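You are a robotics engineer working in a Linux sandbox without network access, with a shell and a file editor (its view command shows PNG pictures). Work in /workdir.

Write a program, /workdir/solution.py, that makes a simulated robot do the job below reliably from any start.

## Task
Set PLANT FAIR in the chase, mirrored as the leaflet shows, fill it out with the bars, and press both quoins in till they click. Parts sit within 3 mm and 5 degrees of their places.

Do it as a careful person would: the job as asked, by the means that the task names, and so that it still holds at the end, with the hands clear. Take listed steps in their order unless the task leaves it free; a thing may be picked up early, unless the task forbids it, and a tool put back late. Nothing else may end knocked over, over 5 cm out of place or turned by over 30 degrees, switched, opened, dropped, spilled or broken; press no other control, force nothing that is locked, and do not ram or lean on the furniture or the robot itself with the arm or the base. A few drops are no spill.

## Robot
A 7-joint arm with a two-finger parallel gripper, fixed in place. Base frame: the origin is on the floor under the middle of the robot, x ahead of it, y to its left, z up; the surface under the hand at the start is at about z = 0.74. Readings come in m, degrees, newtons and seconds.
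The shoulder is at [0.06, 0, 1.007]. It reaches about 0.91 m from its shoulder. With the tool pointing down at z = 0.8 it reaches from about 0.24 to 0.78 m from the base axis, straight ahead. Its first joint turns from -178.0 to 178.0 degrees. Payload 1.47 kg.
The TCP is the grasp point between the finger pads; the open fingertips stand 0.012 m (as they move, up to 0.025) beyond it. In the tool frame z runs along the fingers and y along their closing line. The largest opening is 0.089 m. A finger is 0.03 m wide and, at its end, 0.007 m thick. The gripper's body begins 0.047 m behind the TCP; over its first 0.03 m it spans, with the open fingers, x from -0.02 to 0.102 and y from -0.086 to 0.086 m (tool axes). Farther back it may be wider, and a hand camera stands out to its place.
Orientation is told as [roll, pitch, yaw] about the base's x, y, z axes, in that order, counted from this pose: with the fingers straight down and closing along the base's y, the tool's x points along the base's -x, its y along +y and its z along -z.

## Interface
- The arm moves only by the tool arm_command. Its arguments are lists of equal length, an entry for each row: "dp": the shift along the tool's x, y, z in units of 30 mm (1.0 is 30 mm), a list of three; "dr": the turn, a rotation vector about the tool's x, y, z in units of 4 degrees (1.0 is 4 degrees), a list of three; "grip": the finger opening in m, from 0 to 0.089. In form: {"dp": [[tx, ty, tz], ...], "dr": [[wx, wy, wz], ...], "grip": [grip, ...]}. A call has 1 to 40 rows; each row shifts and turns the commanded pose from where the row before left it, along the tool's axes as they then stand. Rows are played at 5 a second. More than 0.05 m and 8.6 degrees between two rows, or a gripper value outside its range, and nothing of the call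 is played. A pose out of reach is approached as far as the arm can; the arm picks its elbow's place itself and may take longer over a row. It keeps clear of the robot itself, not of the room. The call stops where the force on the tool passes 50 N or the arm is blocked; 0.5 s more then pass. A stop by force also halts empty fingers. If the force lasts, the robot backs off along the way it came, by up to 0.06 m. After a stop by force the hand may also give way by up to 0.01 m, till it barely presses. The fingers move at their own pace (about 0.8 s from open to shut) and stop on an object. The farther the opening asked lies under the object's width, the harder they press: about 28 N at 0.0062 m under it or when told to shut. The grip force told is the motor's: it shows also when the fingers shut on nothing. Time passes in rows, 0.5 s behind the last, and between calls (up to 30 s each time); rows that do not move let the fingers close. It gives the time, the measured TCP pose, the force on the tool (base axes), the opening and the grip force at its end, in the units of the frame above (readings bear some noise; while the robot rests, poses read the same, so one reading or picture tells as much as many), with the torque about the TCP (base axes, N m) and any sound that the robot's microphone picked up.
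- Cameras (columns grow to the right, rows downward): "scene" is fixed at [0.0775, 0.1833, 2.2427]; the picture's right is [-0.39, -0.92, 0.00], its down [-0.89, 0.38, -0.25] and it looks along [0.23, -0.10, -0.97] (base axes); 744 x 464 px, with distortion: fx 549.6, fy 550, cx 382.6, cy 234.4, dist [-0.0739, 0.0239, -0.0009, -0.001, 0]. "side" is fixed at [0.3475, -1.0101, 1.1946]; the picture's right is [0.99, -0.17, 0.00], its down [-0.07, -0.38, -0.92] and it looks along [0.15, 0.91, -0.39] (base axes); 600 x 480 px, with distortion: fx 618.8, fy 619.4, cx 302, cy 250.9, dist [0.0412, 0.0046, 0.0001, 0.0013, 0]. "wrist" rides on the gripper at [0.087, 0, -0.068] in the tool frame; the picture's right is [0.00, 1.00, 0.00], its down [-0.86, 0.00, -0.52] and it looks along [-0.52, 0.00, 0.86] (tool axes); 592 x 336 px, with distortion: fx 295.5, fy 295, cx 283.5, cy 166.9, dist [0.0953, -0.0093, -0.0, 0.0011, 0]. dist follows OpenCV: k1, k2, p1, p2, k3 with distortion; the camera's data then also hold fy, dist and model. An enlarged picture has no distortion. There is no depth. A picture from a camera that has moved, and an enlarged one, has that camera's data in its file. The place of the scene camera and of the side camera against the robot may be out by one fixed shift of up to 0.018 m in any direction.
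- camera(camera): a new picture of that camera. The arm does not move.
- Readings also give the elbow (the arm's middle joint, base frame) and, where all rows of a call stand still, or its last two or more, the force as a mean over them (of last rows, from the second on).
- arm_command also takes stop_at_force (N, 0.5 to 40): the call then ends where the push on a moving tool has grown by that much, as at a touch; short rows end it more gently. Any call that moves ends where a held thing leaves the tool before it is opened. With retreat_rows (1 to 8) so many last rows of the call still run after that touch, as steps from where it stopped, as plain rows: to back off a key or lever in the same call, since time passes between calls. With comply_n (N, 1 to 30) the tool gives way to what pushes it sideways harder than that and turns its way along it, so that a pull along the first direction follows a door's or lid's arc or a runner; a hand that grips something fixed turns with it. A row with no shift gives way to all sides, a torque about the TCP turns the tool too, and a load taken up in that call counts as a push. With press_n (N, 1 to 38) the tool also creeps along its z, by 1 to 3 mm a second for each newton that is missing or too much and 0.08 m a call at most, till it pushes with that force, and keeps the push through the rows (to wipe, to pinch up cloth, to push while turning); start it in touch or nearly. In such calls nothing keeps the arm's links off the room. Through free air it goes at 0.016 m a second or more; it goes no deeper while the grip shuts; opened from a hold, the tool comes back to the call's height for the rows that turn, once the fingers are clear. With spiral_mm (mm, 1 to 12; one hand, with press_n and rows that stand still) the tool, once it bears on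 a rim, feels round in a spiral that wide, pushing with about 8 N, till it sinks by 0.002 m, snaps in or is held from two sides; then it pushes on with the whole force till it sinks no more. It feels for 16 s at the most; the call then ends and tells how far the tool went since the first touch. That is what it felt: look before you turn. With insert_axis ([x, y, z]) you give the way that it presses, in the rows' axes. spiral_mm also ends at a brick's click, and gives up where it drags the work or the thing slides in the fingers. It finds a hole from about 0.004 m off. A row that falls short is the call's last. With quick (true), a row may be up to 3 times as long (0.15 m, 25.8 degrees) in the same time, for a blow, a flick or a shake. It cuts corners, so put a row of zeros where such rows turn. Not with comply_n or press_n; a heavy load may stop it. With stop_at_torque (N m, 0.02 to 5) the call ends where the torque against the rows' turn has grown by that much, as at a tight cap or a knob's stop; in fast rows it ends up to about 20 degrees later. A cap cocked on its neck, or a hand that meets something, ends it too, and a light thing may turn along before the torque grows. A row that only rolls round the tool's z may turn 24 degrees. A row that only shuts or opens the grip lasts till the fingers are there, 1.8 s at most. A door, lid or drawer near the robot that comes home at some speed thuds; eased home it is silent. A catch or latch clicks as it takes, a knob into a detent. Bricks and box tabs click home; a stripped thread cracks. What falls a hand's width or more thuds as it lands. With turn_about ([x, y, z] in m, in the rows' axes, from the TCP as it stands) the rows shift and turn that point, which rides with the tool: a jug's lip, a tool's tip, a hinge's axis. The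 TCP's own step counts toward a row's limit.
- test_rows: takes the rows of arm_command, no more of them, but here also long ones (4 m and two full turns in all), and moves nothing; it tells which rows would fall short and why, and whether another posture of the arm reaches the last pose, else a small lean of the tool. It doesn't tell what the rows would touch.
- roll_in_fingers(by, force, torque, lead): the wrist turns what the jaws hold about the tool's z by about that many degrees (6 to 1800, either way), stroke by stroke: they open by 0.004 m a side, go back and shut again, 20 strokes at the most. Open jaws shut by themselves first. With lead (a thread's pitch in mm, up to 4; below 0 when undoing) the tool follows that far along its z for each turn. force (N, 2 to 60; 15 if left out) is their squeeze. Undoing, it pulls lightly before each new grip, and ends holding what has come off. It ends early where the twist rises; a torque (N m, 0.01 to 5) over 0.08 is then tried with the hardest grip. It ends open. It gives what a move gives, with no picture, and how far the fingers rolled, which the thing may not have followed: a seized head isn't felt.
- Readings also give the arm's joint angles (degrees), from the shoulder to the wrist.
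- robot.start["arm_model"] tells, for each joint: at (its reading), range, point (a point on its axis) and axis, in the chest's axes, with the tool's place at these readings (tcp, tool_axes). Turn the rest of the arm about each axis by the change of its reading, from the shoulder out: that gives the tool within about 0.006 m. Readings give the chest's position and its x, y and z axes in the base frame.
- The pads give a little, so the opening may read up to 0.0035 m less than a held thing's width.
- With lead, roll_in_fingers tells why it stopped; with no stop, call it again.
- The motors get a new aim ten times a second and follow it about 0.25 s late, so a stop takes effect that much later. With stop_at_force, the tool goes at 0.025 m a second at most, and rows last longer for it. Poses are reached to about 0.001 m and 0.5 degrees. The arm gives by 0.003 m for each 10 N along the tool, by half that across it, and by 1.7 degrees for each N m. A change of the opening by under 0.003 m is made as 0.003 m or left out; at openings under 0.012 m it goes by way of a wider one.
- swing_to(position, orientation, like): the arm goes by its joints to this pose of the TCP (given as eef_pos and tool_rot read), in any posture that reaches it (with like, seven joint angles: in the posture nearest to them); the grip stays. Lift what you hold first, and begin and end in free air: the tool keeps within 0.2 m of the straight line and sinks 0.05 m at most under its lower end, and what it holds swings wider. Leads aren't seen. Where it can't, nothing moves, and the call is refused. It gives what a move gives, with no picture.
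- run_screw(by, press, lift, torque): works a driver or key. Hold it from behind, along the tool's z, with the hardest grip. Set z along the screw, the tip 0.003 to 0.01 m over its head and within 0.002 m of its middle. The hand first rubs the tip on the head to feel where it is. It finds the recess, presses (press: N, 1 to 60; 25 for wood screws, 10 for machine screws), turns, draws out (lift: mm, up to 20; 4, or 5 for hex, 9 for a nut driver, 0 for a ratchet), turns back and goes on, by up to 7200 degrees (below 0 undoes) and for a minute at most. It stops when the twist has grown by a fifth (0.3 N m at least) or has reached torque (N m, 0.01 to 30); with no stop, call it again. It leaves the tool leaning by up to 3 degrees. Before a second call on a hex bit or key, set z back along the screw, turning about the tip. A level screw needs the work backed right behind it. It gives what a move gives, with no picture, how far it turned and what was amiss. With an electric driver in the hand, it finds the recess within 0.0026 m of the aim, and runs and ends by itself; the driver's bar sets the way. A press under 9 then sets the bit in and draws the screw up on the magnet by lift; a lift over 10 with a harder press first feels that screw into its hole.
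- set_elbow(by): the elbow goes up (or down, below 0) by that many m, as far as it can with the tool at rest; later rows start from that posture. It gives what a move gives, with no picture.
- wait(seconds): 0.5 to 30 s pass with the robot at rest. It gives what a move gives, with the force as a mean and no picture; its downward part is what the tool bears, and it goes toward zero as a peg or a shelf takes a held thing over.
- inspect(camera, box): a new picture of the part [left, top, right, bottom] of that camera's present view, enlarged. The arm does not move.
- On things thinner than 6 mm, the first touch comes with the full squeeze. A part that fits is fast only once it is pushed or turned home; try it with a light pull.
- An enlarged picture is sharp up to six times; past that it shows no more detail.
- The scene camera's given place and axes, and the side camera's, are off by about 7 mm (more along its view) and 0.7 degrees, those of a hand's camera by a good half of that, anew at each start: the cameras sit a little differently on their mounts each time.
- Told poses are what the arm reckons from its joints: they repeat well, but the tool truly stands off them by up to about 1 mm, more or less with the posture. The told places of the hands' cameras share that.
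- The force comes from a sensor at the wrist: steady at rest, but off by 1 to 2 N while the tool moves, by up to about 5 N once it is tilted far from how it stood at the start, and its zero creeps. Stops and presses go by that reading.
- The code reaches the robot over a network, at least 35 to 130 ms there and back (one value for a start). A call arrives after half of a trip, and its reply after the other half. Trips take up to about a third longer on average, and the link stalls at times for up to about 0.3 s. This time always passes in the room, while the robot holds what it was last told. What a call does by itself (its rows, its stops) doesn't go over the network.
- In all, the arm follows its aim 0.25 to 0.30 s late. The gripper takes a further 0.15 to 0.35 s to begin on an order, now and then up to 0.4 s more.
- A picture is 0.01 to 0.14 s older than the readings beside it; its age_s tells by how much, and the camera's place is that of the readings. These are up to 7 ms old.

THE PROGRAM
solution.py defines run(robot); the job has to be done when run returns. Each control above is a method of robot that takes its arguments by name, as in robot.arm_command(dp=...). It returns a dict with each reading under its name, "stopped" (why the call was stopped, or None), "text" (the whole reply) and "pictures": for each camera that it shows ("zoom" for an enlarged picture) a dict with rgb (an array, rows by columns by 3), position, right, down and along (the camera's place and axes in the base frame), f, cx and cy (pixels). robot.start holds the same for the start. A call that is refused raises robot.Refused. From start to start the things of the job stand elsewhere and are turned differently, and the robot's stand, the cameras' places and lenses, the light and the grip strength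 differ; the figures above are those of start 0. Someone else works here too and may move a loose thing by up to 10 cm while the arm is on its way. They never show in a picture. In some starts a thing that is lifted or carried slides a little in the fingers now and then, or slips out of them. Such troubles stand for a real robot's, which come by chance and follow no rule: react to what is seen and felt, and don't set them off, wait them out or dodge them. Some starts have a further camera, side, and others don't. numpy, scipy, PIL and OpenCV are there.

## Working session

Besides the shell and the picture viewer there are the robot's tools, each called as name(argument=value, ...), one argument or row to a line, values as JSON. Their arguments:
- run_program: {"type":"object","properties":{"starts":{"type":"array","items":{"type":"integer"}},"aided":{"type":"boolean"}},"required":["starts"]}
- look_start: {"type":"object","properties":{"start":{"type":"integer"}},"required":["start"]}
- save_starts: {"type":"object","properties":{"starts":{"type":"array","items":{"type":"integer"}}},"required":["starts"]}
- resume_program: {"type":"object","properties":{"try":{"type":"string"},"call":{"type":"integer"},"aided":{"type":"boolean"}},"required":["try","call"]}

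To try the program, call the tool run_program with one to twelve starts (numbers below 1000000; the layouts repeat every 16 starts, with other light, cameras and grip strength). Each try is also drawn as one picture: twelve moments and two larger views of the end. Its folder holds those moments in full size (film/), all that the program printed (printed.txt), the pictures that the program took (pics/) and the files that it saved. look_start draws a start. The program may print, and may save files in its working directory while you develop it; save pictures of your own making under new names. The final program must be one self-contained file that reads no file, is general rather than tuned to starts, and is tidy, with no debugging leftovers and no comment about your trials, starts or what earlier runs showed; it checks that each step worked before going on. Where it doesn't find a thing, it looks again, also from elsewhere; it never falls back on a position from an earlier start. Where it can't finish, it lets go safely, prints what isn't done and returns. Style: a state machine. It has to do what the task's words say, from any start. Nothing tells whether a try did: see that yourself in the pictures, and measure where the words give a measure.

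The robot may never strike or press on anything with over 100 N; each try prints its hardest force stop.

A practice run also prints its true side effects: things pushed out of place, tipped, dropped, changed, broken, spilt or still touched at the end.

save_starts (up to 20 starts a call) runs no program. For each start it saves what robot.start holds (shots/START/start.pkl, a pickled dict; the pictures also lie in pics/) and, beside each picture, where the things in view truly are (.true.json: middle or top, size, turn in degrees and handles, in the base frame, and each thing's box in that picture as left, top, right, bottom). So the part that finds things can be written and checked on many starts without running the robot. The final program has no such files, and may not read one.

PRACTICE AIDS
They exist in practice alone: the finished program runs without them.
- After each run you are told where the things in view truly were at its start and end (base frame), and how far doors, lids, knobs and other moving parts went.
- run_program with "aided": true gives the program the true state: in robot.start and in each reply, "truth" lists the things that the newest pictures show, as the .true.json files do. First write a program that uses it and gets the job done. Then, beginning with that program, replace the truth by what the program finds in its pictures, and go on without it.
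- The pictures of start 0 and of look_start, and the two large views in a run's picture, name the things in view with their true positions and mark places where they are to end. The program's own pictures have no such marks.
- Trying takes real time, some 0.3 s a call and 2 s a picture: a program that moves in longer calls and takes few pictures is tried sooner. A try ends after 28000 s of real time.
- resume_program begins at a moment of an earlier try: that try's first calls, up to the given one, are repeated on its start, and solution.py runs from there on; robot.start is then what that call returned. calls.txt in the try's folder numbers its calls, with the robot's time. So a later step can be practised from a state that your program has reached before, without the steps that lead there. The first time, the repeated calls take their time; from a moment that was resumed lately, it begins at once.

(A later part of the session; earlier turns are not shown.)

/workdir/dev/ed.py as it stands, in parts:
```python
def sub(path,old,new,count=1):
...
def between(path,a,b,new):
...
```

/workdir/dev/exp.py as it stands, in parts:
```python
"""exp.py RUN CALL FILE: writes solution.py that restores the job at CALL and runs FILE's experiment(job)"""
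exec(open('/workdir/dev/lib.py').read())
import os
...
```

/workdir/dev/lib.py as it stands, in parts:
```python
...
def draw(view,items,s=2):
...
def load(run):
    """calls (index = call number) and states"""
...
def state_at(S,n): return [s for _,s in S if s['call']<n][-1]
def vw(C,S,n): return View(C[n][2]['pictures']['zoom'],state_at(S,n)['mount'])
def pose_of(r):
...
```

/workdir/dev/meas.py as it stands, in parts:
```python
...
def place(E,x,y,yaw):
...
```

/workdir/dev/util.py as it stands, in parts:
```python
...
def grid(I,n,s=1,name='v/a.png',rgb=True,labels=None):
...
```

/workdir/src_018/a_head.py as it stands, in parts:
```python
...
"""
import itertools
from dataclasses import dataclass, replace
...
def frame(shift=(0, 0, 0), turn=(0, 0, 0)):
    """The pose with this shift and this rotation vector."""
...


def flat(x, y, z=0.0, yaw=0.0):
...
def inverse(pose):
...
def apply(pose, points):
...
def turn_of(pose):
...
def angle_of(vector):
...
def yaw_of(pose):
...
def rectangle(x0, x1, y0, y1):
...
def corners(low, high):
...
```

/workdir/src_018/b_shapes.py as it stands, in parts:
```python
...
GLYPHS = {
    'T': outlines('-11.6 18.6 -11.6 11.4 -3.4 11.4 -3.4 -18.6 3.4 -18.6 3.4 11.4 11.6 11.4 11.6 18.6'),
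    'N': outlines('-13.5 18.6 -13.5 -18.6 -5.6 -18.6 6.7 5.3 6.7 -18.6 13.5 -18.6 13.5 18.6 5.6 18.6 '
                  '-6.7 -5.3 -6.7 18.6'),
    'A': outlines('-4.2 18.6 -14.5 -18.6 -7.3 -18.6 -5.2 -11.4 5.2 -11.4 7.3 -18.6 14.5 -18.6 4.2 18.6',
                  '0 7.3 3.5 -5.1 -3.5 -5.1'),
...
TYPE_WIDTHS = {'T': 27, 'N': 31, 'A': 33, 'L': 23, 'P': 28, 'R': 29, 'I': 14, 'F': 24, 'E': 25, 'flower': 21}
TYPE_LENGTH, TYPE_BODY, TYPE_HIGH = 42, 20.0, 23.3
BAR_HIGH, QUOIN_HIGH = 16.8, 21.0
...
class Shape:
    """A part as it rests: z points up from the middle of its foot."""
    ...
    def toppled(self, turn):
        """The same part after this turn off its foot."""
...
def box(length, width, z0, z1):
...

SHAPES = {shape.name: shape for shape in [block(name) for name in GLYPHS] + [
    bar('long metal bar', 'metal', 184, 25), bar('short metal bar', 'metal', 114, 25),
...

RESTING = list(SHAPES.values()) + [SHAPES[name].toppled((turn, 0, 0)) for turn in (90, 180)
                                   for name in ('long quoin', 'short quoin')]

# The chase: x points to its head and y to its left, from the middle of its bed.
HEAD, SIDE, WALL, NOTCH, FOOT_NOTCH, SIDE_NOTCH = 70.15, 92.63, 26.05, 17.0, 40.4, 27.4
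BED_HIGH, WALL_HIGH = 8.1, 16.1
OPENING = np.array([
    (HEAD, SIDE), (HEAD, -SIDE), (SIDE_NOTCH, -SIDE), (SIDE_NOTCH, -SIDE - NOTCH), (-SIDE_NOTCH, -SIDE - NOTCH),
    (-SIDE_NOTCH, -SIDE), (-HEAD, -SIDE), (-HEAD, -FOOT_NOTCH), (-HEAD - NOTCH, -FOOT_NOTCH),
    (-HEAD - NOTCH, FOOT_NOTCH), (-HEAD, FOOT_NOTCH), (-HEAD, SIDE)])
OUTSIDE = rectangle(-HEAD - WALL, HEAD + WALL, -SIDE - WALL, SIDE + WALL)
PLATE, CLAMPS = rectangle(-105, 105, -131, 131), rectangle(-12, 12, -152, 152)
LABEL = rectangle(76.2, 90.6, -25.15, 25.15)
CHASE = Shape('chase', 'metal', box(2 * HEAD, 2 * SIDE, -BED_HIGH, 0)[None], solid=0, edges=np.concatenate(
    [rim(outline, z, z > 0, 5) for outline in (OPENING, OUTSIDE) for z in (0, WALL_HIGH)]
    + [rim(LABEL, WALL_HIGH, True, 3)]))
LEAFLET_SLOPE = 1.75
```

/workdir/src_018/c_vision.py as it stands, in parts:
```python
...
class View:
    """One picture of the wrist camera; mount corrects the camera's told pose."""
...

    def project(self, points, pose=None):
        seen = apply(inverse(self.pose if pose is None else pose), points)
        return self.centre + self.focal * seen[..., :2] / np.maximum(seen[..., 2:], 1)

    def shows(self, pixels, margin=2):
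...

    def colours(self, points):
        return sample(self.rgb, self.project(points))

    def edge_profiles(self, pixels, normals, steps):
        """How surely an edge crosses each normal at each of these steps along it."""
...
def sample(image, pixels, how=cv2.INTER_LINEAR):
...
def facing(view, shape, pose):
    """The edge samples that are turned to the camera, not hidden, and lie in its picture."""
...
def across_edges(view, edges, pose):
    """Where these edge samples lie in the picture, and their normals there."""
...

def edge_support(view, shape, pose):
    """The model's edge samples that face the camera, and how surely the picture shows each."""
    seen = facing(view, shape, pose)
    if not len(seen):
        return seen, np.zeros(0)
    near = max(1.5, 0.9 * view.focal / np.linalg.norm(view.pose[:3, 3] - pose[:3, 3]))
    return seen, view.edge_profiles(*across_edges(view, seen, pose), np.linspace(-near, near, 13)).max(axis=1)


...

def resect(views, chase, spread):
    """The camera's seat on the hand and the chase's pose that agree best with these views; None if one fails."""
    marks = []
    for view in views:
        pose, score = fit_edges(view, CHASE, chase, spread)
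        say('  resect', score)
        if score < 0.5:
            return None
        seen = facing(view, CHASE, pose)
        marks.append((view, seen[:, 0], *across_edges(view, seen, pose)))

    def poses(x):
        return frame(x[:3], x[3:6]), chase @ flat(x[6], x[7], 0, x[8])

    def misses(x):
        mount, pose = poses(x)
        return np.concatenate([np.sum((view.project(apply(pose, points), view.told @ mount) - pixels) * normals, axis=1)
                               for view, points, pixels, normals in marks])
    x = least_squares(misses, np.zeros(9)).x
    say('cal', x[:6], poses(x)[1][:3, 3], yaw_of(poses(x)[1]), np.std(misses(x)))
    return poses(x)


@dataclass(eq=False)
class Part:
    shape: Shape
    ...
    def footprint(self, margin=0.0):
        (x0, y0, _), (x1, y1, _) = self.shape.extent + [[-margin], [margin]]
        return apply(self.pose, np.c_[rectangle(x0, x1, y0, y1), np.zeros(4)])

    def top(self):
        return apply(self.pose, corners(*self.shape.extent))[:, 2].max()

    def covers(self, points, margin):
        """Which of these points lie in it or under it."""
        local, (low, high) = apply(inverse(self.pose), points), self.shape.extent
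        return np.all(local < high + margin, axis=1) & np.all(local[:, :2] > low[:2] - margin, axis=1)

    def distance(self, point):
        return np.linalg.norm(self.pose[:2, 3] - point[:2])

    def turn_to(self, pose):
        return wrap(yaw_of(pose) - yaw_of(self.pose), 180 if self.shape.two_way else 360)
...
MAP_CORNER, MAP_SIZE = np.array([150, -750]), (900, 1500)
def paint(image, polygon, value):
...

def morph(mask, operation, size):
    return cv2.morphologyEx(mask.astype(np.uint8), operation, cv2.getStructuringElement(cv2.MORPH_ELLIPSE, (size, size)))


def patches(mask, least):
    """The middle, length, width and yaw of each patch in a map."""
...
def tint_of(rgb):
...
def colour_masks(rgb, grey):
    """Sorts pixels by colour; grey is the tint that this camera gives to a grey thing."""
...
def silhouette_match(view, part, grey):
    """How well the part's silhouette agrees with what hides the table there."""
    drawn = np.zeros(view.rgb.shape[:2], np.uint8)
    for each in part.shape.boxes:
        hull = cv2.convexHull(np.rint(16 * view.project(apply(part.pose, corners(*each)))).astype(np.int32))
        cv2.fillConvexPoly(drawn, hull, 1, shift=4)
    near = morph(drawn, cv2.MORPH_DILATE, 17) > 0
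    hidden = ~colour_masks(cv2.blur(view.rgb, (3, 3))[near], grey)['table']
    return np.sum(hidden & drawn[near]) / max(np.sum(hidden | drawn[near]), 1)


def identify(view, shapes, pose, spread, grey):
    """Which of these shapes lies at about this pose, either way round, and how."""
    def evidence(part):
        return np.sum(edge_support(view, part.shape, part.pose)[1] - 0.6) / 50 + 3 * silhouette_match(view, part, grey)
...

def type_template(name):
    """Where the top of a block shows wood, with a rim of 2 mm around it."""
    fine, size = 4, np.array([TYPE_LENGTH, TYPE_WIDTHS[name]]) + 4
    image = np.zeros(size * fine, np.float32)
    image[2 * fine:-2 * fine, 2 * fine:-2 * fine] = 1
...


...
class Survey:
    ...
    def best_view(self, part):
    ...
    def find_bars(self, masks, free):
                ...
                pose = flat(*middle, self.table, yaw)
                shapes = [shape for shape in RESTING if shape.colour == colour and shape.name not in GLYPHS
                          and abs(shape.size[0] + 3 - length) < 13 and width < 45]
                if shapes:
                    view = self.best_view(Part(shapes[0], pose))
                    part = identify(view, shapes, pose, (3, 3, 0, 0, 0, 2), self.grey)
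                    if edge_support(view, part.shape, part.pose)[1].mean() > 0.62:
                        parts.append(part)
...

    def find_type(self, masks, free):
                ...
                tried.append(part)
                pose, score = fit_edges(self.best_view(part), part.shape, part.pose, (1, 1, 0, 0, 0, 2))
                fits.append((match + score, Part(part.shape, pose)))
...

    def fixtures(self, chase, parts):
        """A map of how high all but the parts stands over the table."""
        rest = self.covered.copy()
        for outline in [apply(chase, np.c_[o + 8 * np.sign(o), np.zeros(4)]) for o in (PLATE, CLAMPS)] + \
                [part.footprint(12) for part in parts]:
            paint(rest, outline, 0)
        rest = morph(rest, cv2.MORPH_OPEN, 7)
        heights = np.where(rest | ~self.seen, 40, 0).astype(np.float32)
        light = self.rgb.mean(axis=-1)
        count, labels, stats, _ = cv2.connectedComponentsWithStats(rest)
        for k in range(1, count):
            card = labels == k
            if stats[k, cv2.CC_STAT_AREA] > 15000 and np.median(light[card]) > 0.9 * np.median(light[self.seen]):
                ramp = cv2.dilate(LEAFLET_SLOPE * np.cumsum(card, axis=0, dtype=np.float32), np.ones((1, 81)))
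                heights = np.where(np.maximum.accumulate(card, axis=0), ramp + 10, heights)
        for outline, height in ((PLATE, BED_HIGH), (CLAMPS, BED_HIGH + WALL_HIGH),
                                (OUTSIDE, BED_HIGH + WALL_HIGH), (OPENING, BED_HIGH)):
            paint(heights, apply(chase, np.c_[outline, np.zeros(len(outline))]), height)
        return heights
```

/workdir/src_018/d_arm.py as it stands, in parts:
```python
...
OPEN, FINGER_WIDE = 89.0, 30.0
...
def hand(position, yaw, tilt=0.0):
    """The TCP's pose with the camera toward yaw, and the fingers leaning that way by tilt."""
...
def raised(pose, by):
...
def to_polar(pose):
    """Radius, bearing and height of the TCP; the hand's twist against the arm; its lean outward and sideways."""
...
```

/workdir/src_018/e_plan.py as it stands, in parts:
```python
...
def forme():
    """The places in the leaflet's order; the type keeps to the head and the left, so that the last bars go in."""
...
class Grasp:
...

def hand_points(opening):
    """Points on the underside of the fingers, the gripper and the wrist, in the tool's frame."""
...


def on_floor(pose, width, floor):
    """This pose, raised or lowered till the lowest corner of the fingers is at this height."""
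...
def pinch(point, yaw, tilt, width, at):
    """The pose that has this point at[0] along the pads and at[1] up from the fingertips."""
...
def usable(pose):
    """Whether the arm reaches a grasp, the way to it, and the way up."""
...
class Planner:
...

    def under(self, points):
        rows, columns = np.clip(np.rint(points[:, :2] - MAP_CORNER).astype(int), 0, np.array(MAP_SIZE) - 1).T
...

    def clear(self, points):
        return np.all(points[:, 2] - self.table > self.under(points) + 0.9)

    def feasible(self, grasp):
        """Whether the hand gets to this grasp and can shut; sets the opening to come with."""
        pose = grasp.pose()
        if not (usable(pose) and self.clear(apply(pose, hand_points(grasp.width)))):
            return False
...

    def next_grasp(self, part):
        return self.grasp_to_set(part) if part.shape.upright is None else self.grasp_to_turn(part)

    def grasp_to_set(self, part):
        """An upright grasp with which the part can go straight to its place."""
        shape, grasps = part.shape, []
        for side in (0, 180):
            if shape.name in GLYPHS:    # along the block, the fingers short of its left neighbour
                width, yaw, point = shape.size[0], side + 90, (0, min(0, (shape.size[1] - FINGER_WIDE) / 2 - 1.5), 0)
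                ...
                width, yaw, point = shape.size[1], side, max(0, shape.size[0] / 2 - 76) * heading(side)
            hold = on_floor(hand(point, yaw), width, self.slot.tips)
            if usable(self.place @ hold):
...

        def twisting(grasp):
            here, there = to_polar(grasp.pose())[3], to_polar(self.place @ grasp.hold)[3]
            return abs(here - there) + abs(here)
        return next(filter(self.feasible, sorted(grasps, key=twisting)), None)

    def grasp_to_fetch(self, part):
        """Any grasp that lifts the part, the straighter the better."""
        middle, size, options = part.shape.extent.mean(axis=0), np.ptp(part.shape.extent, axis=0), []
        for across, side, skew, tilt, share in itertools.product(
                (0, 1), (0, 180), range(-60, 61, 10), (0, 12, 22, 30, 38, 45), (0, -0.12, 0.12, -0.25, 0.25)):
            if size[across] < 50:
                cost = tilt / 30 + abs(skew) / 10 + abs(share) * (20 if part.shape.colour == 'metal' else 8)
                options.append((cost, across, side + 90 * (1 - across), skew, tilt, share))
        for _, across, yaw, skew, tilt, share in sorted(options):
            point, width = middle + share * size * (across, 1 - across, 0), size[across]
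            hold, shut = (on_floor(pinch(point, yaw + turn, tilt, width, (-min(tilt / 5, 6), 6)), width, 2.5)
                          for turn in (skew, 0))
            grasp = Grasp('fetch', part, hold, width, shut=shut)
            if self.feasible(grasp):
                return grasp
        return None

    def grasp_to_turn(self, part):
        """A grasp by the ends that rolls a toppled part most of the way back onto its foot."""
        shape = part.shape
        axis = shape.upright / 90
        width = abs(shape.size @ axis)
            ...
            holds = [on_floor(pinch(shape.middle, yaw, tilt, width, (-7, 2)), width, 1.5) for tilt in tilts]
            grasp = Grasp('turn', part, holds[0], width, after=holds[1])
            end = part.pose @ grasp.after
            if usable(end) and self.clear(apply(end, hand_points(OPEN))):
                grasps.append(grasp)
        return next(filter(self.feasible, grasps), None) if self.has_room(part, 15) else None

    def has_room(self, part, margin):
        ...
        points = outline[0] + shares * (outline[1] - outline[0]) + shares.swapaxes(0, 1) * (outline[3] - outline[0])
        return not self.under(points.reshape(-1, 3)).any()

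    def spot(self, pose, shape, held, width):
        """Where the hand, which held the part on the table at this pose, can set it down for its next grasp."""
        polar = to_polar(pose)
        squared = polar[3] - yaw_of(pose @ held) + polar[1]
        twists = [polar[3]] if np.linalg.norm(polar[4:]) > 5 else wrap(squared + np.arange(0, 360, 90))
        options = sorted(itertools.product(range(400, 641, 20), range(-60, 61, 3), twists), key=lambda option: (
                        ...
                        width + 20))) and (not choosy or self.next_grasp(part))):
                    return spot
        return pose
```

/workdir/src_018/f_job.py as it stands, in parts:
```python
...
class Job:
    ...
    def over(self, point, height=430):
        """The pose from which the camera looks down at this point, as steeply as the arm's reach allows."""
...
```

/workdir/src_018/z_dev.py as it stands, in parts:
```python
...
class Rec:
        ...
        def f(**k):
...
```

```bash
cd /workdir && cat > /tmp/e1.py <<'EOF'
exec(open('/workdir/dev/ed.py').read())
# ---- shapes
between('b_shapes.py','RESTING = ','# The chase:','''

def resting(shape):
    """The ways in which a part can lie that can be told apart."""
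    turns = {'brass': [(90, 0, 0), (180, 0, 0)], 'metal': [(90, 0, 0)], 'red': [(90, 0, 0)], 'wood': []}[shape.colour]
    if shape.name in GLYPHS:
        turns = [(90, 0, 0), (-90, 0, 0), (180, 0, 0), (0, 90, 0), (0, -90, 0)]
    return [shape] + [shape.toppled(turn) for turn in turns]


RESTING = {name: resting(shape) for name, shape in SHAPES.items()}

'''[1:])
sub('b_shapes.py',"OUTSIDE = rectangle","OUTSIDE = rectangle")
sub('b_shapes.py',"CHASE = Shape('chase', 'metal', box(2 * HEAD, 2 * SIDE, -BED_HIGH, 0)[None], solid=0, edges=np.concatenate(\n",
"CHASE = Shape('chase', 'metal', box(*np.ptp(PLATE, axis=0), -BED_HIGH, WALL_HIGH)[None], solid=0, edges=np.concatenate(\n")
# ---- vision
between('c_vision.py','def edge_support(','def resect(','''def edge_support(views, shape, pose):
    """The directions of the model's edge samples that face the cameras, and how surely the pictures show each."""
    directions, support = [np.zeros((0, 3))], [np.zeros(0)]
    for view in views:
        seen = facing(view, shape, pose)
        if len(seen):
            near = max(1.5, 0.9 * view.focal / np.linalg.norm(view.pose[:3, 3] - pose[:3, 3]))
            directions.append(seen[:, 1])
            support.append(view.edge_profiles(*across_edges(view, seen, pose), np.linspace(-near, near, 13)).max(axis=1))
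    return np.concatenate(directions), np.concatenate(support)


def agreement(views, shape, pose):
    """The share of a model's lengthwise or of its crosswise edges that the pictures show, whichever is less."""
    directions, support = edge_support(views, shape, pose)
    groups = [np.abs(directions[:, axis]) > 0.7 for axis in (0, 1)]
    return min(support[group].mean() if group.sum() >= 4 else 0.0 for group in groups)


def evidence(views, part):
    return np.sum(edge_support(views, part.shape, part.pose)[1] - 0.6) / 50


def fit_edges(views, shape, pose, spread):
    """Moves a model within about spread (shift and turn, in its own axes) onto the pictures' edges.

    Returns the pose and the share of the model's edges that the pictures show there.
    """
    random = np.random.default_rng(0)
    spread = np.array(spread, float)
    pitch, score = 0.25, 0.0
    for scale in (1, 0.3, 0.1):
        marks = [(view, seen[:, 0], *across_edges(view, seen, pose))
                 for view in views for seen in [facing(view, shape, pose)] if len(seen) >= 20]
        if not marks:
            return pose, 0.0
        gains = np.array([edge_misses(marks, shifted(pose, shape, step)) for step in 0.01 * scale * np.diag(spread)]) / 0.01
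        half = int((2.5 * np.linalg.norm(gains, axis=0).max() + 4) / pitch)
        peaks = np.concatenate([view.edge_profiles(pixels, normals, pitch * np.arange(-half, half + 1))
                                for view, _, pixels, normals in marks])
        mean, scatter = np.zeros(6), np.eye(6)
        for _ in range(8):
            tries = random.multivariate_normal(mean, scatter, 1500 if scale == 1 else 400)
            offsets = tries @ gains
            blur = max(0.7, 0.2 * offsets.std(axis=0).mean()) / pitch
            support = np.minimum(cv2.GaussianBlur(peaks, (0, 1), blur) * blur * np.sqrt(2 * np.pi), 1)
            columns = np.clip(np.rint(offsets / pitch).astype(int) + half, 0, 2 * half)
            scores = support[np.arange(len(peaks)), columns].mean(axis=1)
            best = np.argsort(scores - 0.002 * scale * np.sum(tries ** 2, axis=1))[-30:]
            mean, scatter, score = tries[best].mean(axis=0), 1.5 * np.cov(tries[best].T), scores[best].mean()
        pose = shifted(pose, shape, mean * scale * spread)
    return pose, score


def shifted(pose, shape, step):
    """The pose after a shift and a turn about the shape's middle."""
    return pose @ frame(shape.middle + step[:3], step[3:]) @ frame(-shape.middle)


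def edge_misses(marks, pose):
    """How far, at this pose, each edge sample lies beside the pixel that marks it."""
    return np.concatenate([np.sum((view.project(apply(pose, points)) - pixels) * normals, axis=1)
                           for view, points, pixels, normals in marks])


''')
sub('c_vision.py',"pose, score = fit_edges(view, CHASE, chase, spread)","pose, score = fit_edges([view], CHASE, chase, spread)")
between('c_vision.py','    def poses(x):','    x = least_squares','''    def poses(x):
        return frame(x[:3], x[3:6]), chase @ flat(x[6], x[7], 0, x[8])

    def misses(x):
        mount, pose = poses(x)
        for view in views:
            view.pose = view.told @ mount
        return edge_misses(marks, pose)
''')
sub('c_vision.py','''    def project(self, points, pose=None):
        seen = apply(inverse(self.pose if pose is None else pose), points)
''','''    def project(self, points):
        seen = apply(inverse(self.pose), points)
''')
sub('c_vision.py','''    def colours(self, points):
        return sample(self.rgb, self.project(points))

''','''    def silhouette(self, parts):
        drawn = np.zeros(self.rgb.shape[:2], np.uint8)
        for part in parts:
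            for each in part.shape.boxes:
                pixels = self.project(apply(part.pose, corners(*each)))
                if self.shows(pixels, -150).all():
                    cv2.fillConvexPoly(drawn, cv2.convexHull(np.rint(16 * pixels).astype(np.int32)), 1, shift=4)
        return drawn

''')
between('c_vision.py','''    drawn = np.zeros(view.rgb.shape[:2], np.uint8)
    for each in part.shape.boxes''',"    near = morph(drawn","    drawn = view.silhouette([part])\n")
between('c_vision.py','    def evidence(part):','def type_template','''    fits = [Part(shape, fit_edges([view], shape, pose @ flat(0, 0, 0, turn), spread)[0])
            for shape in shapes for turn in ((0,) if shape.two_way else (0, 180))]
    return max(fits, key=lambda part: evidence([view], part) + 3 * silhouette_match(view, part, grey))


''')
sub('c_vision.py',"""                shapes = [shape for shape in RESTING if shape.colour == colour and shape.name not in GLYPHS
                          and abs(shape.size[0] + 3 - length) < 13 and width < 45]
""","""                shapes = [shape for name in SHAPES if name not in GLYPHS for shape in RESTING[name]
                          if shape.colour == colour and abs(shape.size[0] + 3 - length) < 13 and width < 45]
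""")
sub('c_vision.py',"edge_support(view, part.shape, part.pose)[1].mean() > 0.62","edge_support([view], part.shape, part.pose)[1].mean() > 0.62")
sub('c_vision.py',"fit_edges(self.best_view(part), part.shape","fit_edges([self.best_view(part)], part.shape")
sub('c_vision.py','''        (x0, y0, _), (x1, y1, _) = self.shape.extent + [[-margin], [margin]]
        return apply(self.pose, np.c_[rectangle(x0, x1, y0, y1), np.zeros(4)])

    def top(self):
        return apply(self.pose, corners(*self.shape.extent))[:, 2].max()
''','''        (x0, y0, _), (x1, y1, _) = self.shape.extent + [[-margin], [margin]]
        return apply(self.pose, np.c_[rectangle(x0, x1, y0, y1), np.full(4, self.shape.middle[2])])

    def middle(self):
        return apply(self.pose, self.shape.middle)

    def top(self):
        return apply(self.pose, corners(*self.shape.extent))[:, 2].max()

    def bottom(self):
        return apply(self.pose, corners(*self.shape.extent))[:, 2].min()

    def lean(self):
        return np.degrees(np.arccos(min(self.pose[2, 2], 1)))
''')
between('c_vision.py','    def fixtures(self',None,'''    def fixtures(self, chase, parts):
        """A map of how high the chase and the large things stand over the table, and the small things left over."""
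        rest = self.covered.copy()
        for outline in [apply(chase, np.c_[o + 8 * np.sign(o), np.zeros(4)]) for o in (PLATE, CLAMPS)] + \\
                [part.footprint(12) for part in parts]:
            paint(rest, outline, 0)
        rest = morph(rest, cv2.MORPH_OPEN, 7)
        heights, oddments = np.where(self.seen, 0, 40).astype(np.float32), []
        light = self.rgb.mean(axis=-1)
        count, labels, stats, _ = cv2.connectedComponentsWithStats(rest)
        for k in range(1, count):
            thing, area = labels == k, stats[k, cv2.CC_STAT_AREA]
            if area < 5500:
                oddments += [Part(oddment(length, width), flat(*middle, self.table, yaw))
                             for middle, length, width, yaw in patches(thing, 0)]
            elif area > 15000 and np.median(light[thing]) > 0.9 * np.median(light[self.seen]):
                ramp = cv2.dilate(LEAFLET_SLOPE * np.cumsum(thing, axis=0, dtype=np.float32), np.ones((1, 81)))
                heights = np.where(np.maximum.accumulate(thing, axis=0), ramp + 10, heights)
            else:
                heights[thing] = np.maximum(heights[thing], 40)
        for outline, height in ((PLATE, BED_HIGH), (CLAMPS, BED_HIGH + WALL_HIGH),
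                                (OUTSIDE, BED_HIGH + WALL_HIGH), (OPENING, BED_HIGH)):
            paint(heights, apply(chase, np.c_[outline, np.zeros(len(outline))]), height)
        return heights, oddments


def changes(view, earlier, point):
    """Where a view differs by more than a shadow from one that was taken of this point from the same place."""
    plane = apply(frame(point), np.c_[PLATE, np.zeros(4)])
    warp = cv2.getPerspectiveTransform(np.float32(earlier.project(plane)), np.float32(view.project(plane)))
    before = cv2.warpPerspective(earlier.rgb, warp, view.rgb.shape[1::-1], borderMode=cv2.BORDER_REPLICATE)
    now, before = (np.dstack([tint_of(rgb), np.log(rgb.mean(axis=-1) + 15)])
                   for rgb in (cv2.blur(view.rgb, (3, 3)), cv2.blur(before, (3, 3))))
    before += np.median(now - before, axis=(0, 1))
    return np.any((now > cv2.dilate(before, None) + (0.1, 0.1, 0.08))
                  | (now < cv2.erode(before, None) - (0.1, 0.1, 0.4)), axis=-1)


def additions(view, known, colour, grey):
    """Where a view shows what these known things don't explain, if a part of this colour is among them."""
    alike, others = (morph(view.silhouette([part for part in known if (part.shape.colour == colour) == same]),
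                           cv2.MORPH_DILATE, 5) > 0 for same in (True, False))
    return ~alike & (~others | colour_masks(cv2.blur(view.rgb, (3, 3)), grey)[colour])


def likelihood(view, new, colour, grey):
    """From -1 to 1: how well each pixel suits a part of this colour that wasn't there before."""
    masks = colour_masks(cv2.blur(view.rgb, (3, 3)), grey)
    cue = np.select([masks['table'], new & masks[colour], new, masks[colour]], [-1, 1, 0.5, -0.1], -0.5)
    return cv2.copyMakeBorder(cv2.GaussianBlur(np.float32(cue[1:-1, 1:-1]), (0, 0), 1), 1, 1, 1, 1, cv2.BORDER_CONSTANT)


def fit_silhouette(views, cues, shape, pose):
    """Moves a shape's body freely till it covers the most of these likelihoods; returns that area and the pose."""
    points, normals = [], []
    for axis, side in itertools.product(range(3), (-0.5, 0.5)):
        counts = np.where(np.arange(3) == axis, 1, np.clip(shape.size // 4, 4, 14)).astype(int)
        shares = (np.array(list(np.ndindex(*counts))) + 0.5) / counts - 0.5 + side * np.eye(3)[axis]
        points.append(shares * shape.size)
        normals.append(np.tile(2 * side * np.eye(3)[axis] * np.prod(shape.size) / shape.size[axis] / len(shares),
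                               (len(shares), 1)))
    points, normals = np.concatenate(points), np.concatenate(normals)
    spread = np.r_[3 + shape.size / 10, np.minimum(15, 900 / np.maximum(np.roll(shape.size, 1), np.roll(shape.size, 2)))]
    centred, random = pose @ frame(shape.middle), np.random.default_rng(0)
    mean, scatter = np.zeros(6), np.eye(6)
    for _ in range(10):
        tries = random.multivariate_normal(mean, scatter, 250)
        turns = centred[:3, :3] @ Rotation.from_rotvec(tries[:, 3:] * spread[3:], degrees=True).as_matrix()
        middles = apply(centred, tries[:, :3] * spread[:3])
        areas = -2 * np.sum(tries ** 2, axis=1)
        for view, cue in zip(views, cues):
            sight = view.pose[:3, 3] - middles
            shown = np.einsum('nij,ni->nj', turns, sight / np.linalg.norm(sight, axis=1, keepdims=True)) @ normals.T
            pixels = view.project(points @ turns.swapaxes(1, 2) + middles[:, None])
            areas += np.sum(np.maximum(shown, 0) * sample(cue, pixels), axis=1) / len(views)
        best = np.argsort(areas)[-25:]
        mean, scatter = tries[best].mean(axis=0), 1.5 * np.cov(tries[best].T)
    return areas[best].mean(), shifted(pose, shape, mean * spread)


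def locate(views, cues, name, near):
    """How the part of this name lies near a point of the table, flat or not; None if the views don't show it."""
    steps = np.arange(-135, 136, 3)
    cells = near + np.stack(np.meshgrid(steps, steps, np.arange(4, 50, 5), indexing='ij'), axis=-1)
    filled = np.min([sample(cue, view.project(cells.reshape(len(steps), -1, 3))) for view, cue in zip(views, cues)], axis=0)
    filled = np.maximum(filled, 0).reshape(cells.shape[:3])
    count, labels = cv2.connectedComponents(morph(morph(filled.sum(axis=-1) > 1, cv2.MORPH_OPEN, 3), cv2.MORPH_CLOSE, 5))
    prior = np.exp(-np.sum((cells - near) ** 2, axis=-1) / (2 * 70 ** 2))
    weights = max((filled * (labels == k)[..., None] for k in range(1, count)), key=lambda w: np.sum(w * prior), default=None)
    if weights is None:
        return None
    points, weights = cells.reshape(-1, 3), weights.ravel()
    middle = np.average(points, axis=0, weights=weights)
    yaw = angle_of(np.linalg.eigh(np.cov(points[:, :2].T, aweights=weights))[1][:, 1])
    rough = [(*fit_silhouette(views, cues, shape, flat(*middle, yaw + turn) @ frame(-shape.middle)), shape)
             for shape in RESTING[name] for turn in range(0, 180 if shape.two_way else 360, 45 if name in GLYPHS else 180)]
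    rough.sort(key=lambda fit: -fit[0])
    fits = []
    for area, pose, shape in rough[:14]:
        swings = np.minimum(4, 200 / np.maximum(np.roll(shape.size, 1), np.roll(shape.size, 2)))
        part = Part(shape, fit_edges(views, shape, pose, (2, 2, 2, *swings))[0])
        fits.append((evidence(views, part) + 3 * area / max(rough[0][0], 1) - part.lean() / 100, area, part))
    _, area, part = max(fits, key=lambda fit: fit[0])
    say('  locate', [(part.shape.upright, round(s, 2), round(a), round(part.lean())) for s, a, part in sorted(fits, key=lambda f: -f[0])[:3]], edge_support(views, part.shape, part.pose)[1].mean(), area / np.prod(part.shape.size[:2]))
    shown = area > 0.2 * np.prod(part.shape.size[:2]) and edge_support(views, part.shape, part.pose)[1].mean() > 0.62
    return part if shown else None
''')
sub('b_shapes.py','''SHAPES = {''','''def oddment(length, width):
    """Something small that wasn't recognised."""
    return Shape('oddment', '', box(length, width, 0, 40)[None], None)


SHAPES = {''')
EOF
python3 /tmp/e1.py
cat > /tmp/t.py <<'EOF'
exec(open('/workdir/dev/lib.py').read())
def say(*a): print(*a)
C,S=load('019'); C2,S2=load('018_start20'); st=state_at(S2,135); ch=st['chase']; grey=st['grey']
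V=[View(r['pictures']['zoom'],st['mount']) for k,a,r in C if k=='inspect']
ims=[]
mid=apply(ch,(0,0,12))
for mode in (0,1):
    views=V[-2:]
    if mode==0: new=[changes(v,e,mid) for v,e in zip(views,V[:2])]
    else: new=[additions(v,[Part(CHASE,ch)]+[Part(SHAPES[s.name],p) for s,p in zip(forme(),st['done']) if p is not None],'wood',grey) for v in views]
    cues=[likelihood(v,n,'wood',grey) for v,n in zip(views,new)]
    t=time.time(); p=locate(views,cues,'A',np.append(ch[:2,3],740)); print(time.time()-t,p.pose[:3,3],yaw_of(p.pose),p.lean())
    ims+=[np.uint8(127+127*cues[0]),np.uint8(127+127*cues[1]),draw(views[0],[(p.shape,p.pose)],1)]
grid(ims,3)
EOF
python3 /tmp/t.py
```

```text
  locate [(array([-90,   0,   0]), np.float64(1.14), 670, 28), (array([-90,   0,   0]), np.float64(1.13), 669, 26), (array([-90,   0,   0]), np.float64(1.13), 699, 33)] 0.28261852681967675 0.4943768250599216Traceback (most recent call last):
  File "/tmp/t.py", line 12, in <module>
    t=time.time(); p=locate(views,cues,'A',np.append(ch[:2,3],740)); print(time.time()-t,p.pose[:3,3],yaw_of(p.pose),p.lean())
                                                                                         ^^^^^^
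AttributeError: 'NoneType' object has no attribute 'pose'
```

View /workdir/v/a.png

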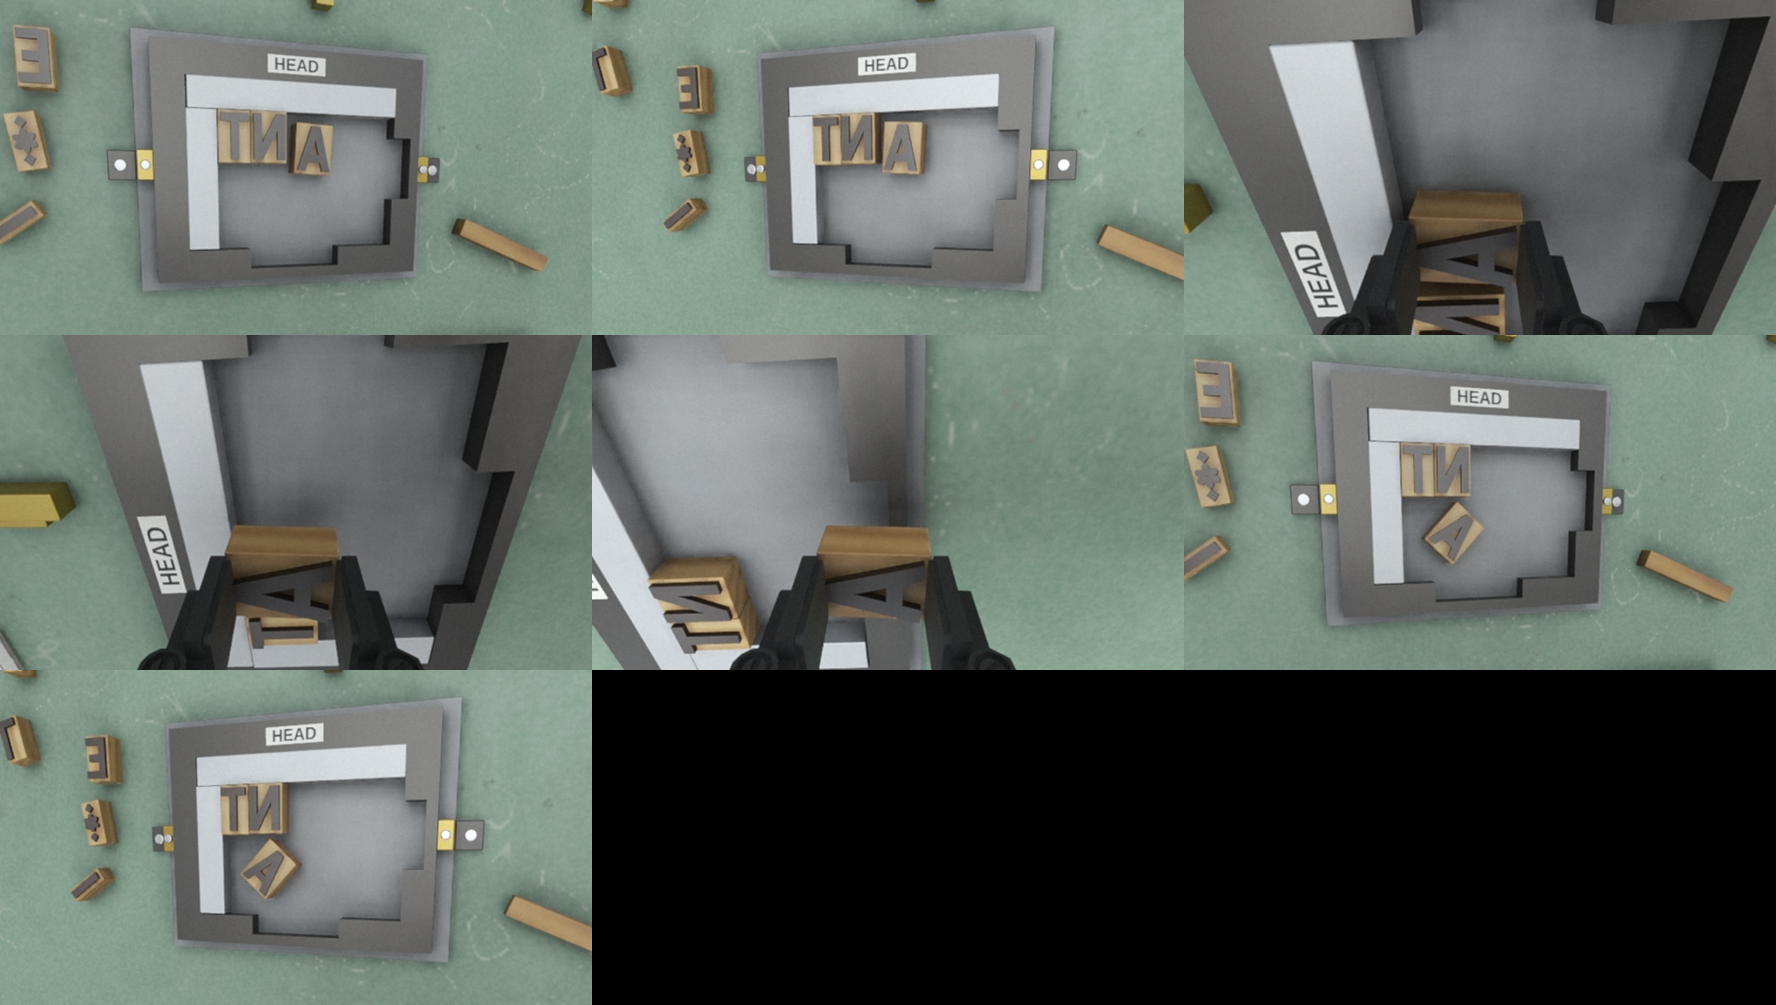

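```bash
cd /workdir && sed -i 's/print(time.time()-t,p.pose\[:3,3\],yaw_of(p.pose),p.lean())/print(time.time()-t,p and (p.pose[:3,3],yaw_of(p.pose),p.lean()))/; s/draw(views\[0\],\[(p.shape,p.pose)\],1)/draw(views[0],[(p.shape,p.pose)] if p else [],1)/; s/^grid(ims,3)/grid(ims,3,0.7)/' /tmp/t.py && python3 /tmp/t.py
```

```text
  locate [(array([-90,   0,   0]), np.float64(1.14), 670, 28), (array([-90,   0,   0]), np.float64(1.13), 669, 26), (array([-90,   0,   0]), np.float64(1.13), 699, 33)] 0.28261852681967675 0.4943768250599216
5.301681756973267 None
  locate [(None, np.float64(4.89), 988, 2), (None, np.float64(4.64), 996, 3), (array([-90,   0,   0]), np.float64(3.3), 1002, 22)] 0.8618647895572642 0.7288568132925726
3.9656147956848145 (array([576.99,  12.14, 747.42]), np.float64(-43.372454207817384), np.float64(1.6162120425527957))
```

View /workdir/v/a.png

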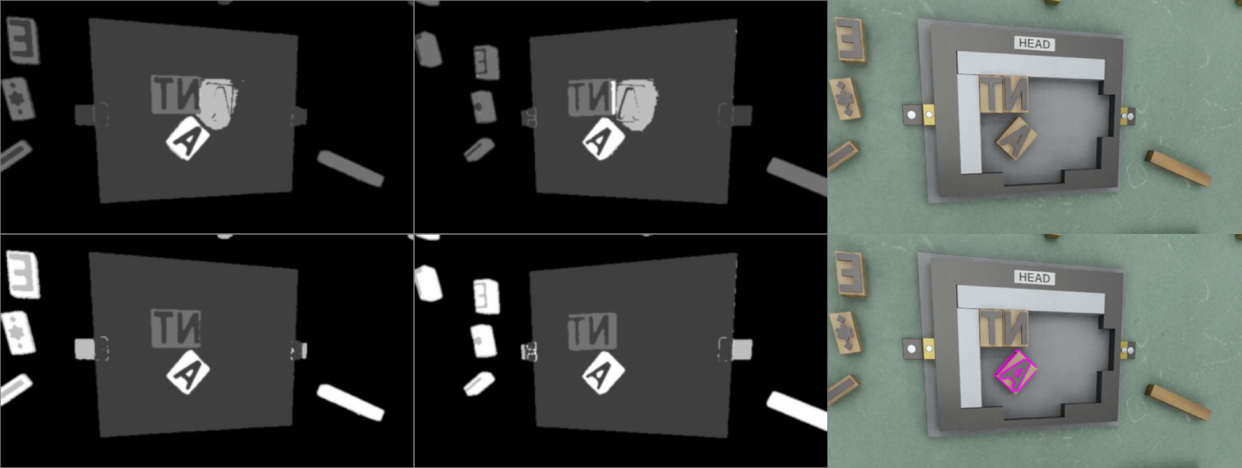

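```bash
cd /workdir && cat > /tmp/e1.py <<'EOF'
exec(open('/workdir/dev/ed.py').read())
between('c_vision.py','def likelihood(',None,'''def likelihood(view, new, colour, grey):
    """From -1 to 1: how well each pixel suits a part of this colour that wasn't there before."""
    masks = colour_masks(cv2.blur(view.rgb, (3, 3)), grey)
    both = morph(morph(new & masks[colour], cv2.MORPH_OPEN, 2), cv2.MORPH_CLOSE, 13) > 0
    cue = np.select([masks['table'], both, new, masks[colour]], [-1, 1, 0.3, -0.1], -0.5)
    return np.pad(cv2.GaussianBlur(np.float32(cue[1:-1, 1:-1]), (0, 0), 1), 1)


def leeway(shape, shift, turn, level):
    """A spread for fits, with less turn about the short axes of a long part; a level part keeps its height."""
    turns = turn * np.minimum(1, 55 / np.maximum(np.roll(shape.size, 1), np.roll(shape.size, 2)))
    return np.r_[shift * np.ones(3), turns] * ((1, 1, 0, 0, 0, 1) if level else 1)


def fit_silhouette(views, cues, shape, pose, spread):
    """Moves a shape's body till it covers the most of these likelihoods; returns that area and the pose."""
    points, normals = [], []
    for axis, side in itertools.product(range(3), (-0.5, 0.5)):
        counts = np.where(np.arange(3) == axis, 1, np.clip(shape.size // 4, 4, 14)).astype(int)
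        shares = (np.array(list(np.ndindex(*counts))) + 0.5) / counts - 0.5 + side * np.eye(3)[axis]
        points.append(shares * shape.size)
        normals += [2 * side * np.eye(3)[axis] * np.prod(shape.size) / shape.size[axis] / len(shares)] * len(shares)
    points, normals = np.concatenate(points), np.array(normals)
    centred, random = pose @ frame(shape.middle), np.random.default_rng(0)
    mean, scatter = np.zeros(6), np.eye(6)
    for _ in range(10):
        tries = random.multivariate_normal(mean, scatter, 250)
        turns = centred[:3, :3] @ Rotation.from_rotvec(tries[:, 3:] * spread[3:], degrees=True).as_matrix()
        middles = apply(centred, tries[:, :3] * spread[:3])
        areas = -2 * np.sum(tries ** 2, axis=1)
        for view, cue in zip(views, cues):
            sight = view.pose[:3, 3] - middles
            shown = np.einsum('nij,ni->nj', turns, sight / np.linalg.norm(sight, axis=1, keepdims=True)) @ normals.T
            pixels = view.project(points @ turns.swapaxes(1, 2) + middles[:, None])
            areas += np.sum(np.maximum(shown, 0) * sample(cue, pixels), axis=1) / len(views)
        best = np.argsort(areas)[-25:]
        mean, scatter = tries[best].mean(axis=0), 1.5 * np.cov(tries[best].T)
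    return areas[best].mean(), shifted(pose, shape, mean * spread)


def lump(views, cues, near):
    """The middle and the yaw of the likeliest lump near a point of the table that all views show, or None."""
    steps = np.arange(-135, 136, 3)
    cells = near + np.stack(np.meshgrid(steps, steps, np.arange(4, 50, 5), indexing='ij'), axis=-1)
    filled = np.min([sample(cue, view.project(cells.reshape(len(steps), -1, 3))) for view, cue in zip(views, cues)], axis=0)
    filled = np.maximum(filled, 0).reshape(cells.shape[:3]) ** 2
    count, labels = cv2.connectedComponents(morph(morph(filled.sum(axis=-1) > 1, cv2.MORPH_OPEN, 2), cv2.MORPH_CLOSE, 5))
    if count < 2:
        return None
    nearness = np.exp(-np.sum((cells - near) ** 2, axis=-1) / (2 * 70 ** 2))
    weights = max((filled * (labels == k)[..., None] for k in range(1, count)), key=lambda w: np.sum(w * nearness)).ravel()
    points = cells.reshape(-1, 3)
    return (np.average(points, axis=0, weights=weights),
            angle_of(np.linalg.eigh(np.cov(points[:, :2].T, aweights=weights))[1][:, 1]))


def locate(views, cues, name, near, ground):
    """How the part of this name lies near a point of the table, level on the ground or not; None if it isn't seen."""
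    found = lump(views, cues, near)
    if found is None:
        return None
    (middle, yaw), fits = found, []
    for level, enough in ((True, 0.8), (False, 0.62)):
        rough = []
        for shape in RESTING[name]:
            foot = near[2] + under(ground, middle) if level else middle[2] - shape.middle[2]
            for turn in range(0, 180 if shape.two_way else 360, 45 if name in GLYPHS else 180):
                start = flat(*middle[:2], foot, yaw + turn)
                area, pose = fit_silhouette(views, cues, shape, start, leeway(shape, 3 + shape.size / 10, 15, level))
                if not any(other is shape and np.linalg.norm(turn_of(inverse(known) @ pose)) < 5 for _, known, other in rough):
                    rough.append((area, pose, shape))
        most = max(max(area for area, _, _ in rough), 1)
        for area, pose, shape in rough:
            if area > 0.75 * most:
                part = Part(shape, fit_edges(views, shape, pose, leeway(shape, 2, 5, level))[0])
                fits.append((evidence(views, part) + area / 400 + 0.3 * level - part.lean() / 100, area, part))
        if fits:
            _, area, part = max(fits, key=lambda fit: fit[0])
            support = edge_support(views, part.shape, part.pose)[1]
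            say('  locate', level, len(fits), [(str(p.shape.upright), round(float(s), 2), round(a), round(p.lean())) for s, a, p in sorted(fits, key=lambda f: -f[0])[:3]], support.mean())
            if area > 150 and support.sum() > enough * len(support):
                return part
    return None
''')
sub('c_vision.py',"def morph(mask",'''def under(image, points):
    cells = np.clip(np.rint(points[..., :2] - MAP_CORNER).astype(int), 0, np.array(MAP_SIZE) - 1)
    return image[cells[..., 0], cells[..., 1]]


def morph(mask''')
# ---- planning
between('e_plan.py','@dataclass(eq=False)\nclass Slot','@dataclass(eq=False)\nclass Grasp','''OVER_BARS, OVER_TYPE = BAR_HIGH + 1.3, TYPE_HIGH + 1


@dataclass(eq=False)
class Slot:
    """A part's place in the chase, and how it gets there."""
    name: str
    place: np.ndarray       # in the chase's frame
    pack: tuple             # it is put this far to the head and the left of there, so that the last parts go in
    tips: float             # the fingertips' height over the part's foot in the grip
    floor: float            # the height over the bed that they keep, to clear the neighbours
    entry: tuple = (0, 0)   # the part is let down this far short of its goal,
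    sill: float = 0         # goes sideways with its foot at least this high,
    drop: tuple = (0, 0)    # and is let go this far short of its goal, to be pushed the rest of the way
    part: Part = None       # what sits there
    locked: bool = False
    tries: int = 0


def forme():
    """The places in the leaflet's order."""
    def row(x, names):
        edges = 67 - np.cumsum([0] + [TYPE_WIDTHS[name] for name in names])
        return [Slot(name, flat(x, y), (0.9, 0.7), 12, OVER_BARS, (-2, -2))
                for name, y in zip(names, (edges[1:] + edges[:-1]) / 2)]
    return [Slot('long metal bar', flat(57, 0, 0, 90), (0.85, 0), 3, 0, (-19, 0), drop=(-19, 0)),
            Slot('short metal bar', flat(-12.5, 79.5), (-0.2, 0.8), 3, 0, (0, -19), drop=(0, -19)),
            *row(23.5, 'TNALP'),
            Slot('reglet', flat(-4, -4, 0, 90), (0.9, 0.6), 3, 0, (-19, -2), drop=(-19, 0)),
            *row(-31.5, ['flower', *'RIAF', 'flower']),
            Slot('long wooden bar', flat(-61, -4, 0, 90), (0.9, 0.6), 9.5, OVER_TYPE, (-2.5, -2), 18.5),
            Slot('short wooden bar', flat(-12.5, -83.5), (0.2, 0.7), 9.5, OVER_TYPE, (0, -2.5), 18.5),
            Slot('long quoin', flat(-78.3, 0, 0, 90), (0, 0), 7, OVER_BARS),
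            Slot('short quoin', flat(0, -100.8), (0, 0), 7, OVER_BARS)]


''')
between('e_plan.py','    def under(self','    def feasible','''    def clear(self, points):
        return np.all(points[:, 2] - self.table > under(self.heights, points) + 0.9)

''')
sub('e_plan.py',"not self.under(points.reshape(-1, 3)).any()","not under(self.heights, points).any()")
sub('e_plan.py','''        return self.grasp_to_set(part) if part.shape.upright is None else self.grasp_to_turn(part)
''','''        if part.lean() > 3:
            return None
        return self.grasp_to_set(part) if part.shape.upright is None else self.grasp_to_turn(part)
''')
sub('e_plan.py','''        for side in (0, 180):
            if shape.name in GLYPHS:    # along''','''        depths = (self.slot.tips, OVER_BARS) if shape.name in GLYPHS and part.pose[2, 3] > self.table + 4 else (self.slot.tips,)
        for tips, side in itertools.product(depths, (0, 180)):
            if shape.name in GLYPHS:    # along''')
sub('e_plan.py',"on_floor(hand(point, yaw), width, self.slot.tips)","on_floor(hand(point, yaw), width, tips)")
sub('e_plan.py',"            return abs(here - there) + abs(here)","            return round(grasp.hold[2, 3]), abs(here - there) + abs(here)")
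between('e_plan.py','    def grasp_to_fetch','    def grasp_to_turn','''    def grasp_to_fetch(self, part):
        """Any grasp that lifts the part, the straighter and the deeper the better."""
        middle, size, options = part.shape.extent.mean(axis=0), np.ptp(part.shape.extent, axis=0), []
        top = part.shape.size[2]
        for across, side, skew, tilt in itertools.product((0, 1), (0, 180), range(-60, 61, 10), (0, 12, 22, 30, 38, 45)):
            yaw = side + 90 * (1 - across)
            lean = np.degrees(np.arccos(np.clip(-(part.pose @ hand(middle, yaw + skew, tilt))[2, 2], -1, 1)))
            for share, tips in itertools.product((0, -0.12, 0.12, -0.25, 0.25, -0.38, 0.38), (2.5, top / 2, top - 5.5, top - 2)):
                if size[across] < 55 and lean < 50 and (abs(share) < 0.3 or size[1 - across] > 100):
                    cost = (lean + tilt) / 60 + abs(skew) / 10 + abs(share) * (20 if part.shape.colour == 'metal' else 8)
                    options.append((cost + 8 * (tips / top) ** 2, across, yaw, skew, tilt, share, tips))
        for _, across, yaw, skew, tilt, share, tips in sorted(options):
            point, width = middle + share * size * (across, 1 - across, 0), size[across]
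            hold, shut = (on_floor(pinch(point, yaw + turn, tilt, width, (-min(tilt / 5, 6), 6)), width, tips)
                          for turn in (skew, 0))
            grasp = Grasp('fetch', part, hold, width, shut=shut)
            if self.feasible(grasp):
                return grasp
        return None

''')
sub('e_plan.py','''            grasp = Grasp('turn', part, holds[0], width, after=holds[1])
''','''            sunk = Part(shape, holds[1] @ inverse(holds[0])).bottom()
            grasp = Grasp('turn', part, holds[0], width, after=raised(holds[1], max(0, -sunk)))
''')
sub('e_plan.py',"return next(filter(self.feasible, grasps), None) if self.has_room(part, 15) else None","return next(filter(self.feasible, grasps), None) if width < OPEN - 8 and self.has_room(part, 15) else None")
sub('e_plan.py','''    def spot(self, pose, shape, held, width):
        """Where the hand, which held the part on the table at this pose, can set it down for its next grasp."""
        polar = to_polar(pose)
''','''    def spot(self, pose, shape, held, width):
        """Where the hand, now at this pose, can set the held part level on the table for its next grasp."""
        pose = flat(*(pose @ held)[:2, 3], self.table, yaw_of(pose @ held)) @ inverse(held)
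        polar = to_polar(pose)
''')
sub('e_plan.py','''                    return spot
        return pose''','''                    return spot
        return None''')
sub('e_plan.py','''        if not (usable(pose) and self.clear(apply(pose, hand_points(grasp.width)))):''','''        if not (self.clear(apply(pose, hand_points(grasp.width))) and usable(pose)):''')
sub('e_plan.py','def hand_points(','@functools.lru_cache\ndef hand_points(')
sub('a_head.py','import itertools','import functools\nimport itertools')
EOF
python3 /tmp/e1.py; sed -i "s/np.append(ch\[:2,3\],740))/np.append(ch[:2,3],740),np.full(MAP_SIZE,8.1))/" /tmp/t.py;  python3 /tmp/t.py
```

```text
  locate True 8 [('None', 5.89, 1415, 0), ('[-90   0   0]', 4.27, 1418, 0), ('[-90   0   0]', 4.19, 1433, 0)] 0.8753215307045239
4.551373243331909 (array([576.92,  12.63, 748.1 ]), np.float64(-43.416830730436196), np.float64(0.0))
  locate True 8 [('None', 6.23, 1556, 0), ('[-90   0   0]', 4.66, 1582, 0), ('[-90   0   0]', 4.6, 1566, 0)] 0.8736019488474
3.577197551727295 (array([576.86,  12.66, 748.1 ]), np.float64(-43.44637640415906), np.float64(0.0))
```

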